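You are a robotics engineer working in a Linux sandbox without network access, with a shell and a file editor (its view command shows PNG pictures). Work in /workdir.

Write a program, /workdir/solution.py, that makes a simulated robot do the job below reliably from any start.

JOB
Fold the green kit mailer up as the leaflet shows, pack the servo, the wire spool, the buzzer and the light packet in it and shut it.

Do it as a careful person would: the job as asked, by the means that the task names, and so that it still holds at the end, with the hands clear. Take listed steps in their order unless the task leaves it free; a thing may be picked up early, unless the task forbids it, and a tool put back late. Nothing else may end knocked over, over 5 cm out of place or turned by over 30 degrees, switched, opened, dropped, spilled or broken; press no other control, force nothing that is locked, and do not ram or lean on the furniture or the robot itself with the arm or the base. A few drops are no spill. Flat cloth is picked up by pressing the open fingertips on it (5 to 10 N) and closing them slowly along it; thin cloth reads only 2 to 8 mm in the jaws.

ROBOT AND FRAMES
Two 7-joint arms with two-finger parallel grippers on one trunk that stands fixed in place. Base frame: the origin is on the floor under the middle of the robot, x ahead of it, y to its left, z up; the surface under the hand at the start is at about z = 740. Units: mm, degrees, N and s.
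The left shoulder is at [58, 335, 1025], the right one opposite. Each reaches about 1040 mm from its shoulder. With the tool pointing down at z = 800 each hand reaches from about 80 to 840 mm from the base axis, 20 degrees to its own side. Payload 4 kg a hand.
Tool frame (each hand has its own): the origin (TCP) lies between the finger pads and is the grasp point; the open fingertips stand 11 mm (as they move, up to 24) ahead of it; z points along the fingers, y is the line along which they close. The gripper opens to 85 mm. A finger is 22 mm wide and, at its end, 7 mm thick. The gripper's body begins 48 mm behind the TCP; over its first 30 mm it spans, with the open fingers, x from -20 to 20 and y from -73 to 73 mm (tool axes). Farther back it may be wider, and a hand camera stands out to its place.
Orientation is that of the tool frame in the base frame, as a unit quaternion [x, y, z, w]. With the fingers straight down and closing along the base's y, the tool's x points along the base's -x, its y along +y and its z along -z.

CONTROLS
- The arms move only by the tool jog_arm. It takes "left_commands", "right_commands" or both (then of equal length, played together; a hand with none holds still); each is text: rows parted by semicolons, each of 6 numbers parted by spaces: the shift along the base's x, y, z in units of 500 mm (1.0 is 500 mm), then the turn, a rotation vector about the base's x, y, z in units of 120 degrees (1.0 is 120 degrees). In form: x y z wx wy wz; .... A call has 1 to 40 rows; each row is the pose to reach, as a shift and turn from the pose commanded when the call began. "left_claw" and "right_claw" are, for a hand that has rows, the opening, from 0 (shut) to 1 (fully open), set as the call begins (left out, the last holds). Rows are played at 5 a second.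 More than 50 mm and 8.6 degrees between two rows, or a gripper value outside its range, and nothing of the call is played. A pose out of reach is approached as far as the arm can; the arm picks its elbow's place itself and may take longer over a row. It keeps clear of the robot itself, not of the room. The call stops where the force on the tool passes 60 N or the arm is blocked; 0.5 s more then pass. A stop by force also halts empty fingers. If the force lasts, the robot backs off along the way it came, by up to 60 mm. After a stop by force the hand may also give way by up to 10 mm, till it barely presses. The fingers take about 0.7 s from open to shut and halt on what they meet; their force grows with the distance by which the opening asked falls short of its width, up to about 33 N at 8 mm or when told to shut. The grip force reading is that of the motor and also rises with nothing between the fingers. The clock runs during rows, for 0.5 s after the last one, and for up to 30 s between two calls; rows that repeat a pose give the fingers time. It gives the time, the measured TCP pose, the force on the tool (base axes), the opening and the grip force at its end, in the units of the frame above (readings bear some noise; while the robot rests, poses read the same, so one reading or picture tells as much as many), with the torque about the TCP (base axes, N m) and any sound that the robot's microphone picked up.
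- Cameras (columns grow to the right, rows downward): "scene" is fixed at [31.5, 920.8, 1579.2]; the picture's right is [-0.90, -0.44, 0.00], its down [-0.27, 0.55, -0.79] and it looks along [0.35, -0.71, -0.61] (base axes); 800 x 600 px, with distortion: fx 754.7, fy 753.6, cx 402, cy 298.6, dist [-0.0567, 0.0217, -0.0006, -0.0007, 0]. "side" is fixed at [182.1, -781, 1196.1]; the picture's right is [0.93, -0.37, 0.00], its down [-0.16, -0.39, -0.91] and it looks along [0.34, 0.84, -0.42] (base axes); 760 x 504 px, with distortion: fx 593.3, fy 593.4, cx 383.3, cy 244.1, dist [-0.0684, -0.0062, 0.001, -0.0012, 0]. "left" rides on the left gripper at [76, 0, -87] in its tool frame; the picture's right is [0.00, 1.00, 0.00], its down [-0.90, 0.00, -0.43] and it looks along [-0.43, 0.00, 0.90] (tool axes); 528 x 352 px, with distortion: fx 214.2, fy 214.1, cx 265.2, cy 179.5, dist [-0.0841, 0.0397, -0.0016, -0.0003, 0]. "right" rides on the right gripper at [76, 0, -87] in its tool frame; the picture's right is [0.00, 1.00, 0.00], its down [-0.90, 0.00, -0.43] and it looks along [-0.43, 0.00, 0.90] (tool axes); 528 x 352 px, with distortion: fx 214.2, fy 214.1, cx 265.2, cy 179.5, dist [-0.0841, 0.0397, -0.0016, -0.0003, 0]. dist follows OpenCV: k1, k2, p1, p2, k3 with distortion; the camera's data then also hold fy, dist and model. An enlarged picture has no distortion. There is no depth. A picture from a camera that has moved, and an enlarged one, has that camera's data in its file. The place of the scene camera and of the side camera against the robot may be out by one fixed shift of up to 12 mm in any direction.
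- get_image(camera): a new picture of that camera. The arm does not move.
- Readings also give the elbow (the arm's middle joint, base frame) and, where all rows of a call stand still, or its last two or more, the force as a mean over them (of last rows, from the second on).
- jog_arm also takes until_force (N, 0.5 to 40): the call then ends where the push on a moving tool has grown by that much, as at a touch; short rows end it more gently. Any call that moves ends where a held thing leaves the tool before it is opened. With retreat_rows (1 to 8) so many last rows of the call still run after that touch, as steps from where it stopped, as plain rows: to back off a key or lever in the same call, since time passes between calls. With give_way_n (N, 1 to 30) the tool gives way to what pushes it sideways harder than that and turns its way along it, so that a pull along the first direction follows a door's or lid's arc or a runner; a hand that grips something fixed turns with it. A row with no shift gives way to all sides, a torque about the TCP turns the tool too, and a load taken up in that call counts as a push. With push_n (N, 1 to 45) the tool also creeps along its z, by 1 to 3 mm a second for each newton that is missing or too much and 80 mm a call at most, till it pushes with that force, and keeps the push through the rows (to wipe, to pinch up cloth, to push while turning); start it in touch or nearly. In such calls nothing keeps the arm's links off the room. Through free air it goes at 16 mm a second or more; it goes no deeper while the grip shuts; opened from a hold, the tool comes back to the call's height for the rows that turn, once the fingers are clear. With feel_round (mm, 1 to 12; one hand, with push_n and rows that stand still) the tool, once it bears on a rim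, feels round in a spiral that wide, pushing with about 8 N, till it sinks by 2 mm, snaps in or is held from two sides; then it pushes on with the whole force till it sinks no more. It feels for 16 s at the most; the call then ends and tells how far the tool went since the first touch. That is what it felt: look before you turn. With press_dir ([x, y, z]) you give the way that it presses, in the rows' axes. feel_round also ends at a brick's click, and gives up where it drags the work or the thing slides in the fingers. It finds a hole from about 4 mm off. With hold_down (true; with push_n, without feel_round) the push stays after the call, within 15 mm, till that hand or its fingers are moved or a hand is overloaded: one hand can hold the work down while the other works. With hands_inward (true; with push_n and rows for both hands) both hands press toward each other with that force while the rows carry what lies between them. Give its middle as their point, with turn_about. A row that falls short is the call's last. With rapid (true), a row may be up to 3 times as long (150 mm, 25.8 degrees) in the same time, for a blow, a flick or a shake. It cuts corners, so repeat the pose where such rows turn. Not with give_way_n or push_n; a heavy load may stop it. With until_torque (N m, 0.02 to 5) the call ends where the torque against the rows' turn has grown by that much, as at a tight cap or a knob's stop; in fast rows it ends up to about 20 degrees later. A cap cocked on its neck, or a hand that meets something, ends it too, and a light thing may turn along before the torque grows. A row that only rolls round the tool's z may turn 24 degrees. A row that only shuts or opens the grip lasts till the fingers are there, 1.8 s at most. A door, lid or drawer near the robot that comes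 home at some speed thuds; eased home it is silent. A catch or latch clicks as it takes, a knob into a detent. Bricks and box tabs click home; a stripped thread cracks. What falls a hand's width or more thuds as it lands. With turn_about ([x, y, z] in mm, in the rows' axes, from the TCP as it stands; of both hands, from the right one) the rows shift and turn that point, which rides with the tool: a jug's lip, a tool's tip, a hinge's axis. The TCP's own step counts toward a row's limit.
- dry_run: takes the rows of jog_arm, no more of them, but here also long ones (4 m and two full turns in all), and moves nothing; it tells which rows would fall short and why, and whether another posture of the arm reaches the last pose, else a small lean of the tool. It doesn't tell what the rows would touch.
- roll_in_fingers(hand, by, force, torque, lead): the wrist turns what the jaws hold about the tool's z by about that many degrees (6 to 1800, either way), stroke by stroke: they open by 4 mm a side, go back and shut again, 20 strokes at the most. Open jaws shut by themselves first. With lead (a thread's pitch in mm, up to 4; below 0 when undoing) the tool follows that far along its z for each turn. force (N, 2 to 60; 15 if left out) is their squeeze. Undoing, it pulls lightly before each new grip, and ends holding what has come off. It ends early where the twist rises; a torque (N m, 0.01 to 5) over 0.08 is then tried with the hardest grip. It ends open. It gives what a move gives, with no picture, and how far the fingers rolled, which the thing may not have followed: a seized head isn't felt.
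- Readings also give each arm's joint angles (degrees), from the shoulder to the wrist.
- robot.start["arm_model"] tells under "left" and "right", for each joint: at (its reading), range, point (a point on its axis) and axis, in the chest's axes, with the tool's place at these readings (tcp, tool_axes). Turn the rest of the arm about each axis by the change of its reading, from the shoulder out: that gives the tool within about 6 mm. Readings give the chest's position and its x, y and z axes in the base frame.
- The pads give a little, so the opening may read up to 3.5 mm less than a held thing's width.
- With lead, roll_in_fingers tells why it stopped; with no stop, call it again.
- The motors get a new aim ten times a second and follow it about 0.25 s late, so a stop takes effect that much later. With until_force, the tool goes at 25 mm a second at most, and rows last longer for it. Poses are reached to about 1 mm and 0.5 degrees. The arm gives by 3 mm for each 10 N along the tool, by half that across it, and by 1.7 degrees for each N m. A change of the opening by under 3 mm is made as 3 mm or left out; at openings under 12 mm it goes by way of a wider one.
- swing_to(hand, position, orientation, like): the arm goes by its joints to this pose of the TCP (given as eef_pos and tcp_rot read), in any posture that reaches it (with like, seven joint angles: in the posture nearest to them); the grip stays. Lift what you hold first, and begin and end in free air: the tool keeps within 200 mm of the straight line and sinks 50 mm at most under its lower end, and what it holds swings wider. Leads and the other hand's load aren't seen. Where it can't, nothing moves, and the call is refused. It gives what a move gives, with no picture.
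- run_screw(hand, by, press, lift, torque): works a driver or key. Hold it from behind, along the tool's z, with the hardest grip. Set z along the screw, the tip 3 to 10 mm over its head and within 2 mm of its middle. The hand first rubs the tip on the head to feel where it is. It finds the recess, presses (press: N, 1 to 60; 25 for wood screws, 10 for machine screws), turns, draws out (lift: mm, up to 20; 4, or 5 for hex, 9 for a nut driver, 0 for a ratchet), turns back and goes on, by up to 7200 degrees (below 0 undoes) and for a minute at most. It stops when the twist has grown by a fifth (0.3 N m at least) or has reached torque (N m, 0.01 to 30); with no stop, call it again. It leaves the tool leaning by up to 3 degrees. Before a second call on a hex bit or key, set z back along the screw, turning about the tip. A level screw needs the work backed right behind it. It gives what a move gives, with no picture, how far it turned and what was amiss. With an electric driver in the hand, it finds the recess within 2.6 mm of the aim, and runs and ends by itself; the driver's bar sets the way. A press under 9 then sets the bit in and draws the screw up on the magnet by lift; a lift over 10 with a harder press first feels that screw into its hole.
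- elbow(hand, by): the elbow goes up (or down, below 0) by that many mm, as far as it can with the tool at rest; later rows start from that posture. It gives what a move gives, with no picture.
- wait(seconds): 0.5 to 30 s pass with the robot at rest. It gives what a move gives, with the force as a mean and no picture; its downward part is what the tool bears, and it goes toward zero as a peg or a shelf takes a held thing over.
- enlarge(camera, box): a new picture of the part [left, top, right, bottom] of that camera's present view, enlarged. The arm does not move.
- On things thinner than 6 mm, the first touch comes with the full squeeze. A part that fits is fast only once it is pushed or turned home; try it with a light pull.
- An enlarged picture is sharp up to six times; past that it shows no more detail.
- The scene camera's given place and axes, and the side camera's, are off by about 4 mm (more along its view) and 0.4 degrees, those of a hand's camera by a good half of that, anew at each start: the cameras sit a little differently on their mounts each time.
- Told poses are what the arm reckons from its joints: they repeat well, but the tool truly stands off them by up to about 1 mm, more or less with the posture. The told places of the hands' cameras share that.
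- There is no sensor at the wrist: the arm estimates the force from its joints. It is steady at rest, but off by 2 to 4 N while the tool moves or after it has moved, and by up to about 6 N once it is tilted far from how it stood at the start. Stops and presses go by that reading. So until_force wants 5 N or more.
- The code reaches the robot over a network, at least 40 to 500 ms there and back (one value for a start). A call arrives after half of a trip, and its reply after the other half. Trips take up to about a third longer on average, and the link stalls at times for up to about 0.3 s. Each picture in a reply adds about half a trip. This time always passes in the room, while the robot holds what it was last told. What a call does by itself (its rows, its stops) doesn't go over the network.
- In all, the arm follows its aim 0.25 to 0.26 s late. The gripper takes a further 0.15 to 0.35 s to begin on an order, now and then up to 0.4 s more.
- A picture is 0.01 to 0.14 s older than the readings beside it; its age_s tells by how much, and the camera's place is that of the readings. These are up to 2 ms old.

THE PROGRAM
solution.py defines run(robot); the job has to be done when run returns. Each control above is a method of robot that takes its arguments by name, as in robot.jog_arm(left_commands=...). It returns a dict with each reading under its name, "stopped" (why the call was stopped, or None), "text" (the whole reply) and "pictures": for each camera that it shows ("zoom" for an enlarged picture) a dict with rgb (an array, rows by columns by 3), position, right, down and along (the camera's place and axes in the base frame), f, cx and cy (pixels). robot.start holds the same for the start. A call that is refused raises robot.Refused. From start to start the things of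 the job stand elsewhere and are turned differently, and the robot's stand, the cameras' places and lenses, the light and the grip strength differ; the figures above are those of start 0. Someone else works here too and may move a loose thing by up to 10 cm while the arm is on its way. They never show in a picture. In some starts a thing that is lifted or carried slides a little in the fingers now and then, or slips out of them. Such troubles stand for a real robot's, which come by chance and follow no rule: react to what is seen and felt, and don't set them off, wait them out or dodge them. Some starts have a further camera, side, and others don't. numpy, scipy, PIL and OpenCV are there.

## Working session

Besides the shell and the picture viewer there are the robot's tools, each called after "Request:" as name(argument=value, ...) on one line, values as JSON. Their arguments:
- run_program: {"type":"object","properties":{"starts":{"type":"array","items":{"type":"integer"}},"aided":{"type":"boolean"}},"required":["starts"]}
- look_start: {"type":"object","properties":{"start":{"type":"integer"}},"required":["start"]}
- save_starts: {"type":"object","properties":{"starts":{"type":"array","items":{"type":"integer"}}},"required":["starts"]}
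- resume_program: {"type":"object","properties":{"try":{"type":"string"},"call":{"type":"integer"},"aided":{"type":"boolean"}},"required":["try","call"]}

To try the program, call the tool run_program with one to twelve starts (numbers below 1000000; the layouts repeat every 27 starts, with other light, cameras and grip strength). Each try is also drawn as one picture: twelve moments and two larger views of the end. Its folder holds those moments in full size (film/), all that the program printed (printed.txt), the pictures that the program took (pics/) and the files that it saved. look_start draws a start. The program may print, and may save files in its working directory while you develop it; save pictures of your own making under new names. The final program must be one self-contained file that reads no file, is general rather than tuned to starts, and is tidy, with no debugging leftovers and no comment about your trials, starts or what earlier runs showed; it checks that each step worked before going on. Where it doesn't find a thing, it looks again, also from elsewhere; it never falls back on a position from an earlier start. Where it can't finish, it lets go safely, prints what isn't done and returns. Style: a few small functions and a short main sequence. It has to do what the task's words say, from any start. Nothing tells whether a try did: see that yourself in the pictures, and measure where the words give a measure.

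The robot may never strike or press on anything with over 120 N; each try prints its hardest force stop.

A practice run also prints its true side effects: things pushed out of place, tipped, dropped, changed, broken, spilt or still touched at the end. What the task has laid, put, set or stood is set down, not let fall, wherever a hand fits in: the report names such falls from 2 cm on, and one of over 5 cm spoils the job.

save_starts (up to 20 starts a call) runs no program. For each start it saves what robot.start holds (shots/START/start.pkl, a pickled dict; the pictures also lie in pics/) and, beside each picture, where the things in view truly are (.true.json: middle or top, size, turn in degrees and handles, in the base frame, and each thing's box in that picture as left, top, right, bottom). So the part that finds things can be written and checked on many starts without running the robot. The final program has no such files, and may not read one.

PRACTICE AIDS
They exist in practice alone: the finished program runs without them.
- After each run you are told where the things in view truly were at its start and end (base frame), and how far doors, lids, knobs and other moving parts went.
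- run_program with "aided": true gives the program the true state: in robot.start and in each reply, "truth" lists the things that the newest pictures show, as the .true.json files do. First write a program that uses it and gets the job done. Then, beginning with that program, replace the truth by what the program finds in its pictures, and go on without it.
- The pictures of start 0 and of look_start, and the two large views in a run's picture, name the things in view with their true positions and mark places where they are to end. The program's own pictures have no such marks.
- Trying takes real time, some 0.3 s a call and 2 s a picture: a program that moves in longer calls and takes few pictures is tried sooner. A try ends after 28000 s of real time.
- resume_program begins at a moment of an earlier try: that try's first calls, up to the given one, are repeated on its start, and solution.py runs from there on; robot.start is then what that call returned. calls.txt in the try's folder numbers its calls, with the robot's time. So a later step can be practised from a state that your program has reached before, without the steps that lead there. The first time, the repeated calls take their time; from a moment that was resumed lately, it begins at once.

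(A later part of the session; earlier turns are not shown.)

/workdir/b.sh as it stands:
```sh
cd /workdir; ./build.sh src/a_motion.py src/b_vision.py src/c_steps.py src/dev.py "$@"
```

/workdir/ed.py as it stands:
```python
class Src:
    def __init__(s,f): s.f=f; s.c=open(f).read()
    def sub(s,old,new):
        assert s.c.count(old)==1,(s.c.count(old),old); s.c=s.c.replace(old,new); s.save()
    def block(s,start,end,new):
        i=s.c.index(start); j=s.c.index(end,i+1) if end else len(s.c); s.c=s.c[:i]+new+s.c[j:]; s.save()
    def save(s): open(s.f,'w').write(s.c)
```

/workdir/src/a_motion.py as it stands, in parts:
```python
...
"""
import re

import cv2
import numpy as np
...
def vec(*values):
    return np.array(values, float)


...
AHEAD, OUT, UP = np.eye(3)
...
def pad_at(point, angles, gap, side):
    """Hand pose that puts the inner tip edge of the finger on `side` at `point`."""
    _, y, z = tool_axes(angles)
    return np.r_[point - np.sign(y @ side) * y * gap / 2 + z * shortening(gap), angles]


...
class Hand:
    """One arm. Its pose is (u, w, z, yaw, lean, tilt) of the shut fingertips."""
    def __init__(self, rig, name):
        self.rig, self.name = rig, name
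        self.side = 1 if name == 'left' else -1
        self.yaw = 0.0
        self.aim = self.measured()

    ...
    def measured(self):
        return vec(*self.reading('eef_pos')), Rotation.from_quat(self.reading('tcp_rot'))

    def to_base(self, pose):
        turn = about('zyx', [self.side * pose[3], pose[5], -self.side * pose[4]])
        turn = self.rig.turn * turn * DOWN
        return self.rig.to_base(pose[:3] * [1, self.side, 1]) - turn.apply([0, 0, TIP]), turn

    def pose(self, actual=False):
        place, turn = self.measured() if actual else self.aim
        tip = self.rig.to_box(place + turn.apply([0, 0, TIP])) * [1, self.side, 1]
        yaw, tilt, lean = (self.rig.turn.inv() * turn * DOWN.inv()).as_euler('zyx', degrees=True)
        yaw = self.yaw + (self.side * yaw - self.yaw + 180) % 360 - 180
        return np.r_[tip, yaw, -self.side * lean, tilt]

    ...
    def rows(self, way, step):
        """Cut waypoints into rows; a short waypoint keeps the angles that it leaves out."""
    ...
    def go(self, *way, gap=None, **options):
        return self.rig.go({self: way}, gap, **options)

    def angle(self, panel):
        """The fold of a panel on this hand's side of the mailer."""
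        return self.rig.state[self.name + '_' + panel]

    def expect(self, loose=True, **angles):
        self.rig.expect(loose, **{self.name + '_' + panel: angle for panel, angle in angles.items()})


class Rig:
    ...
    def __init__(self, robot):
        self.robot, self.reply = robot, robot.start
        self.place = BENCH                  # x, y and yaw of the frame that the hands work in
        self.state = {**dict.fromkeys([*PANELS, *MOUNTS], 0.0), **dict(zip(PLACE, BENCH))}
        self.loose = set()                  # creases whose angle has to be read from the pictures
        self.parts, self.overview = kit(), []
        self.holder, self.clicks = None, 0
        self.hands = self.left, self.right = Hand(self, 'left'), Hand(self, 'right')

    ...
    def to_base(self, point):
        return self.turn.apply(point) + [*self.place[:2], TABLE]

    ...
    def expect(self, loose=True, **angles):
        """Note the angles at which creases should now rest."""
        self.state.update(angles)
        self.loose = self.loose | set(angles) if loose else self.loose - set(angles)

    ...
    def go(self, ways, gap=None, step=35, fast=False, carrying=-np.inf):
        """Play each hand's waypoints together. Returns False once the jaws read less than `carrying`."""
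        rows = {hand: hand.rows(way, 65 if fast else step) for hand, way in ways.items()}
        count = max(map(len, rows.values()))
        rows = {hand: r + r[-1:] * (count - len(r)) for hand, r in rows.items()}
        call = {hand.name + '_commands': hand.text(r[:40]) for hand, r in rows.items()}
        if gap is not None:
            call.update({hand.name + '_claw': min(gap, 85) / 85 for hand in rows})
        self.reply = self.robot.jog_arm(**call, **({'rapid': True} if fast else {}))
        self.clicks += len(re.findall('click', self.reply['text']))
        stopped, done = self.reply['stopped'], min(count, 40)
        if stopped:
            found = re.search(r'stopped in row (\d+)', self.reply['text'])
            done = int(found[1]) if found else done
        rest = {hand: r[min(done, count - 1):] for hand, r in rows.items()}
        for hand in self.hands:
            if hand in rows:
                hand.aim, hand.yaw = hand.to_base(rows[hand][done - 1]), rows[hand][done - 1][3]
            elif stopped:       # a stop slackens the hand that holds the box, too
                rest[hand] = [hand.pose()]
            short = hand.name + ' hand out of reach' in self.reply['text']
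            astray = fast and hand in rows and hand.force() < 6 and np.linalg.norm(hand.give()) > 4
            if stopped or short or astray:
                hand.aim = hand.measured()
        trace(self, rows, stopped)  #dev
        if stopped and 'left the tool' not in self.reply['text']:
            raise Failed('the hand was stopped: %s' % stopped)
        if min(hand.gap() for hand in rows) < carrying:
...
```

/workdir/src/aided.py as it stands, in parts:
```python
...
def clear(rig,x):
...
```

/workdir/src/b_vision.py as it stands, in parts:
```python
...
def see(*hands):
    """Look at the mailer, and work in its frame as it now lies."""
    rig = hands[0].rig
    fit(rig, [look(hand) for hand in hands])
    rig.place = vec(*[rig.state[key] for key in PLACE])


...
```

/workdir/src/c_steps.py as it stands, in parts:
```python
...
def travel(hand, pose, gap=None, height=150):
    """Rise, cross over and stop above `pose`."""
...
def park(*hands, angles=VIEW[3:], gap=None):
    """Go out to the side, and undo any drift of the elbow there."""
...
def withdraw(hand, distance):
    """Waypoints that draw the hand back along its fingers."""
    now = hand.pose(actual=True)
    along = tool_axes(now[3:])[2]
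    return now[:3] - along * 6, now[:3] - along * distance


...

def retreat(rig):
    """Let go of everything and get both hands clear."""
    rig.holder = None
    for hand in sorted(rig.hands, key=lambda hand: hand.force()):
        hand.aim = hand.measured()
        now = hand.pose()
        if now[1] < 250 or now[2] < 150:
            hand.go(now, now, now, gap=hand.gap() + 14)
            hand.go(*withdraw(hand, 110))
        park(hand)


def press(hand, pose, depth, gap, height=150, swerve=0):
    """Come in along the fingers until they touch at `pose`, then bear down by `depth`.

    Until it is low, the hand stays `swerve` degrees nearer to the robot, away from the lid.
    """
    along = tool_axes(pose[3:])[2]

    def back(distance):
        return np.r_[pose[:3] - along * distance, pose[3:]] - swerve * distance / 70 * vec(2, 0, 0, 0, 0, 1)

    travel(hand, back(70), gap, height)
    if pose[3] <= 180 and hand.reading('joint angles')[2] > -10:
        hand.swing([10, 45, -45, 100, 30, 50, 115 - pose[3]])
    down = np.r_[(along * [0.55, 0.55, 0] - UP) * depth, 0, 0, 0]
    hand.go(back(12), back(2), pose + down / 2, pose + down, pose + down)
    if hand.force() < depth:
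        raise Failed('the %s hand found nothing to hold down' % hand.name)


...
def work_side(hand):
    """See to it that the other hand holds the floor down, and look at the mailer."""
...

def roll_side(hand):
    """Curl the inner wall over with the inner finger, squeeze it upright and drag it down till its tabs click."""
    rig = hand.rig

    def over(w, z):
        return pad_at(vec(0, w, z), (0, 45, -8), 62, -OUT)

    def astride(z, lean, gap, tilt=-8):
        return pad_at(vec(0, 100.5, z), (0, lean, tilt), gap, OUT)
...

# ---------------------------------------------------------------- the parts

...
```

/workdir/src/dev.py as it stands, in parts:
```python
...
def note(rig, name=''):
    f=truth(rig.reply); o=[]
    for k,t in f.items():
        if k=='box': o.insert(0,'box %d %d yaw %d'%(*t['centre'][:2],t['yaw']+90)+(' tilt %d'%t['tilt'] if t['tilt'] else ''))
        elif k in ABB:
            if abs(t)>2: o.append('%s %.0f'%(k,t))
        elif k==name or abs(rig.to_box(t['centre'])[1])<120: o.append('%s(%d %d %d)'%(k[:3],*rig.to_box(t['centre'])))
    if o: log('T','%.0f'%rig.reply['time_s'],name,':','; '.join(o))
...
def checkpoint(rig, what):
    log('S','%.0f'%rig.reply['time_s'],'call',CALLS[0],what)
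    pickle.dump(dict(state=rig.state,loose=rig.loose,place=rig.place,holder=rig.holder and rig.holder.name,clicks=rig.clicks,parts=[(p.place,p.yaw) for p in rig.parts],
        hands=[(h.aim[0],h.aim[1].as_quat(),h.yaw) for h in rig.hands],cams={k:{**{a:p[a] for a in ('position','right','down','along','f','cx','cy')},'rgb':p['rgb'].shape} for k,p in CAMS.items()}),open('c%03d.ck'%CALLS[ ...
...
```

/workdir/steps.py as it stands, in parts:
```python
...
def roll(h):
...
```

View /workdir/runs/048_start1/film.png

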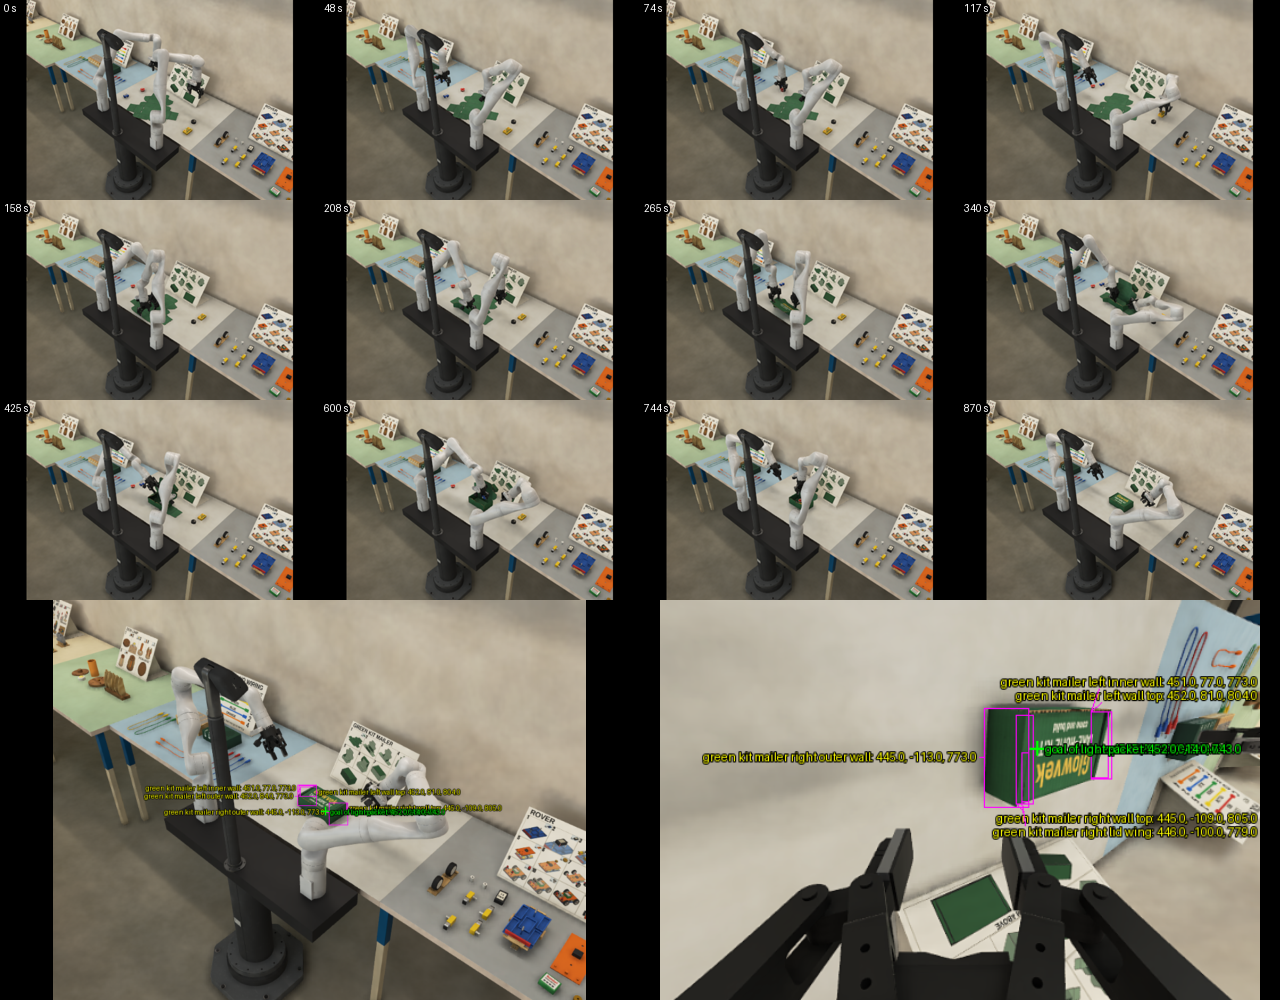

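```bash
cd /workdir; python3 - <<'E'
from ed import Src
a=Src('src/a_motion.py')
a.sub("import re\n","import re\nfrom contextlib import suppress\n")
a.sub("        self.yaw = 0.0\n","        self.yaw, self.clicks = 0.0, 0\n")
a.sub("        self.holder, self.clicks = None, 0\n","        self.holder = None                  # the hand that is pinning the mailer down\n")
a.sub("        self.clicks += len(re.findall('click', self.reply['text']))\n","")
a.sub("""                hand.aim, hand.yaw = hand.to_base(rows[hand][done - 1]), rows[hand][done - 1][3]
""","""                hand.aim, hand.yaw = hand.to_base(rows[hand][done - 1]), rows[hand][done - 1][3]
                hand.clicks += self.reply['text'].count('click')
""")
c=Src('src/c_steps.py')
c.block('def retreat(rig):','def press(','''def retreat(rig):
    """Let go of everything and get both hands clear."""
    rig.holder = None
    for hand in sorted(rig.hands, key=Hand.force):
        for _ in range(3):
            hand.aim = hand.measured()
            now = hand.pose()
            with suppress(Failed, rig.robot.Refused):
                if now[1] < 250 or now[2] < 150:
                    hand.go(now, now, now, gap=hand.gap() + 14)
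                    hand.go(*withdraw(hand, 110))
                park(hand)
                break


''')
c.block('def roll_side(hand):','# ---------------------------------------------------------------- the parts','''def roll(hand):
    """Curl the inner wall over with the inner finger, squeeze it upright and drag it down till its tabs click."""
    def over(w, z):
        return pad_at(vec(0, w, z), (0, 45, -8), 62, -OUT)

    def astride(z, lean, gap, tilt=-8):
        return pad_at(vec(0, 100.5, z), (0, lean, tilt), gap, OUT)

    hand.go(over(200, 130), over(200, 110), over(190, 88), gap=62)
    hand.go(over(150, 90), over(130, 98), over(110, 103), over(88, 104), over(68, 99), astride(47, 45, 62), step=12)
    for z, lean, gap in (44, 37, 57), (41.6, 28, 52), (38, 18, 47), (35, 8, 42), (30, 2, 36), (26, 0, 30), (26, 0, 22):
        hand.go(astride(z, lean, gap), astride(z, lean, gap), gap=gap)
    hand.go(*[astride(26, 0, 10)] * 5, gap=0)
    note(hand.rig, 'squeezed')  #dev
    hand.go(astride(11, 0, 10), step=3)
    for _ in range(5):
        if hand.clicks < 2:
            hand.go(*[astride(10, 0, 10, tilt) for tilt in (-11, -14, -11, -8, -5, -2, -5, -8)])
            note(hand.rig, 'dragged')  #dev
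    hand.go(hand.pose(actual=True)[:3], step=5)
    hand.go(*[hand.pose()] * 4, gap=35)
    hand.go(*withdraw(hand, 80))


def roll_side(hand):
    """Roll the inner wall in and press the side home from above."""
    work_side(hand)
    if hand.clicks < 2:
        roll(hand)
    travel(hand, vec(0, 94, 90, 0, 0, -8), 0, 95)
    hand.go(vec(0, 94, 72), *[vec(0, 94, 57)] * 3, step=4)
    note(hand.rig, 'topped')  #dev
    hand.go(vec(0, 94, 110))
    park(hand)
    hand.expect(outer_wall=90, wall_top=90, inner_wall=90)
    see(hand)
    locked = hand.clicks > 0 and hand.angle('outer_wall') > 78
    if locked:
        hand.expect(False, outer_wall=90, wall_top=90, inner_wall=90, front_ear=90, back_ear=90)
    return locked


''')
d=Src('src/dev.py')
d.sub("clicks=rig.clicks,","clicks=[h.clicks for h in rig.hands],")
E
./b.sh; grep -n "click" fake2.py | head; timeout 550 python3 fake2.py 24 2>&1 | tail -5; python3 items.py 2>/dev/null | cut -c1-150 | head -30
```

```text
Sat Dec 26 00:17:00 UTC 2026
The mailer is folded, packed and shut.
705.4 321
0 gre(407,42,-91) ser(498,348,148) wir(597,232,51) buz(467,-369,72) lig(706,-250,-162)
1 gre(321,-24,-64) ser(312,317,172) wir(492,276,-35) buz(459,-379,-138) lig(334,-411,178)
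2 gre(413,53,-94) ser(568,396,-136) wir(555,276,125) buz(602,-167,133) lig(415,-247,-45)
3 gre(353,-69,-78) ser(443,199,46) wir(573,167,-162) buz(468,-345,-88) lig(287,-415,111)
4 gre(327,8,-84) ser(617,330,-37) wir(484,236,-162) buz(580,-191,-55) lig(456,-225,168)
5 gre(406,92,-73) ser(579,380,-178) wir(644,305,148) buz(618,-76,148) lig(495,-228,-58)
6 gre(449,9,-116) ser(594,271,-177) wir(617,391,46) buz(610,-266,90) lig(374,-277,-44)
7 gre(362,75,-94) ser(482,383,-99) wir(525,263,125) buz(394,-276,-99) lig(525,-252,5)
8 gre(405,-1,-67) ser(439,254,-139) wir(591,285,-120) buz(670,-338,-159) lig(618,-181,-6)
9 gre(452,-45,-65) ser(556,279,-121) wir(466,256,56) buz(662,-185,149) lig(395,-298,77)
10 gre(435,109,-83) ser(545,367,-69) wir(637,439,120) buz(600,-153,13) lig(700,-192,-94)
11 gre(489,33,-101) ser(632,261,-104) wir(445,339,-16) buz(656,-347,-4) lig(583,-242,-9)
12 gre(398,58,-103) ser(615,233,99) wir(707,226,-161) buz(545,-271,-15) lig(433,-435,167)
13 gre(397,135,-55) ser(500,412,-111) wir(376,378,20) buz(496,-224,-34) lig(552,-138,-62)
14 gre(409,-39,-70) ser(549,329,139) wir(484,199,64) buz(595,-292,-168) lig(345,-289,68)
15 gre(446,33,-119) ser(585,407,-78) wir(697,259,170) buz(714,-351,9) lig(372,-341,-91)
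16 gre(320,157,-80) ser(471,472,153) wir(604,334,78) buz(420,-128,-170) lig(279,-240,-5)
17 gre(352,-18,-106) ser(504,345,13) wir(349,268,29) buz(576,-229,-65) lig(383,-336,-97)
18 gre(370,1,-117) ser(420,344,56) wir(602,359,-164) buz(611,-355,66) lig(497,-268,146)
19 gre(311,53,-74) ser(404,365,163) wir(510,294,137) buz(338,-268,-65) lig(513,-177,-16)
20 gre(320,-31,-80) ser(419,325,137) wir(403,245,87) buz(477,-311,-17) lig(586,-235,16)
21 gre(352,9,-94) ser(385,313,52) wir(552,303,-97) buz(523,-250,-92) lig(384,-303,-77)
22 gre(352,72,-111) ser(407,387,-40) wir(582,264,-17) buz(500,-290,38) lig(618,-210,161)
23 gre(318,-18,-111) ser(575,197,-4) wir(296,299,-121) buz(328,-304,166) lig(446,-396,-147)
24 gre(317,10,-89) ser(415,286,97) wir(531,265,-140) buz(606,-196,93) lig(487,-267,116)
25 gre(422,-55,-124) ser(569,264,14) wir(592,187,178) buz(451,-317,-102) lig(406,-520,150)
26 gre(404,3,-61) ser(472,264,-29) wir(606,259,-7) buz(425,-317,151) lig(667,-195,-107)
```

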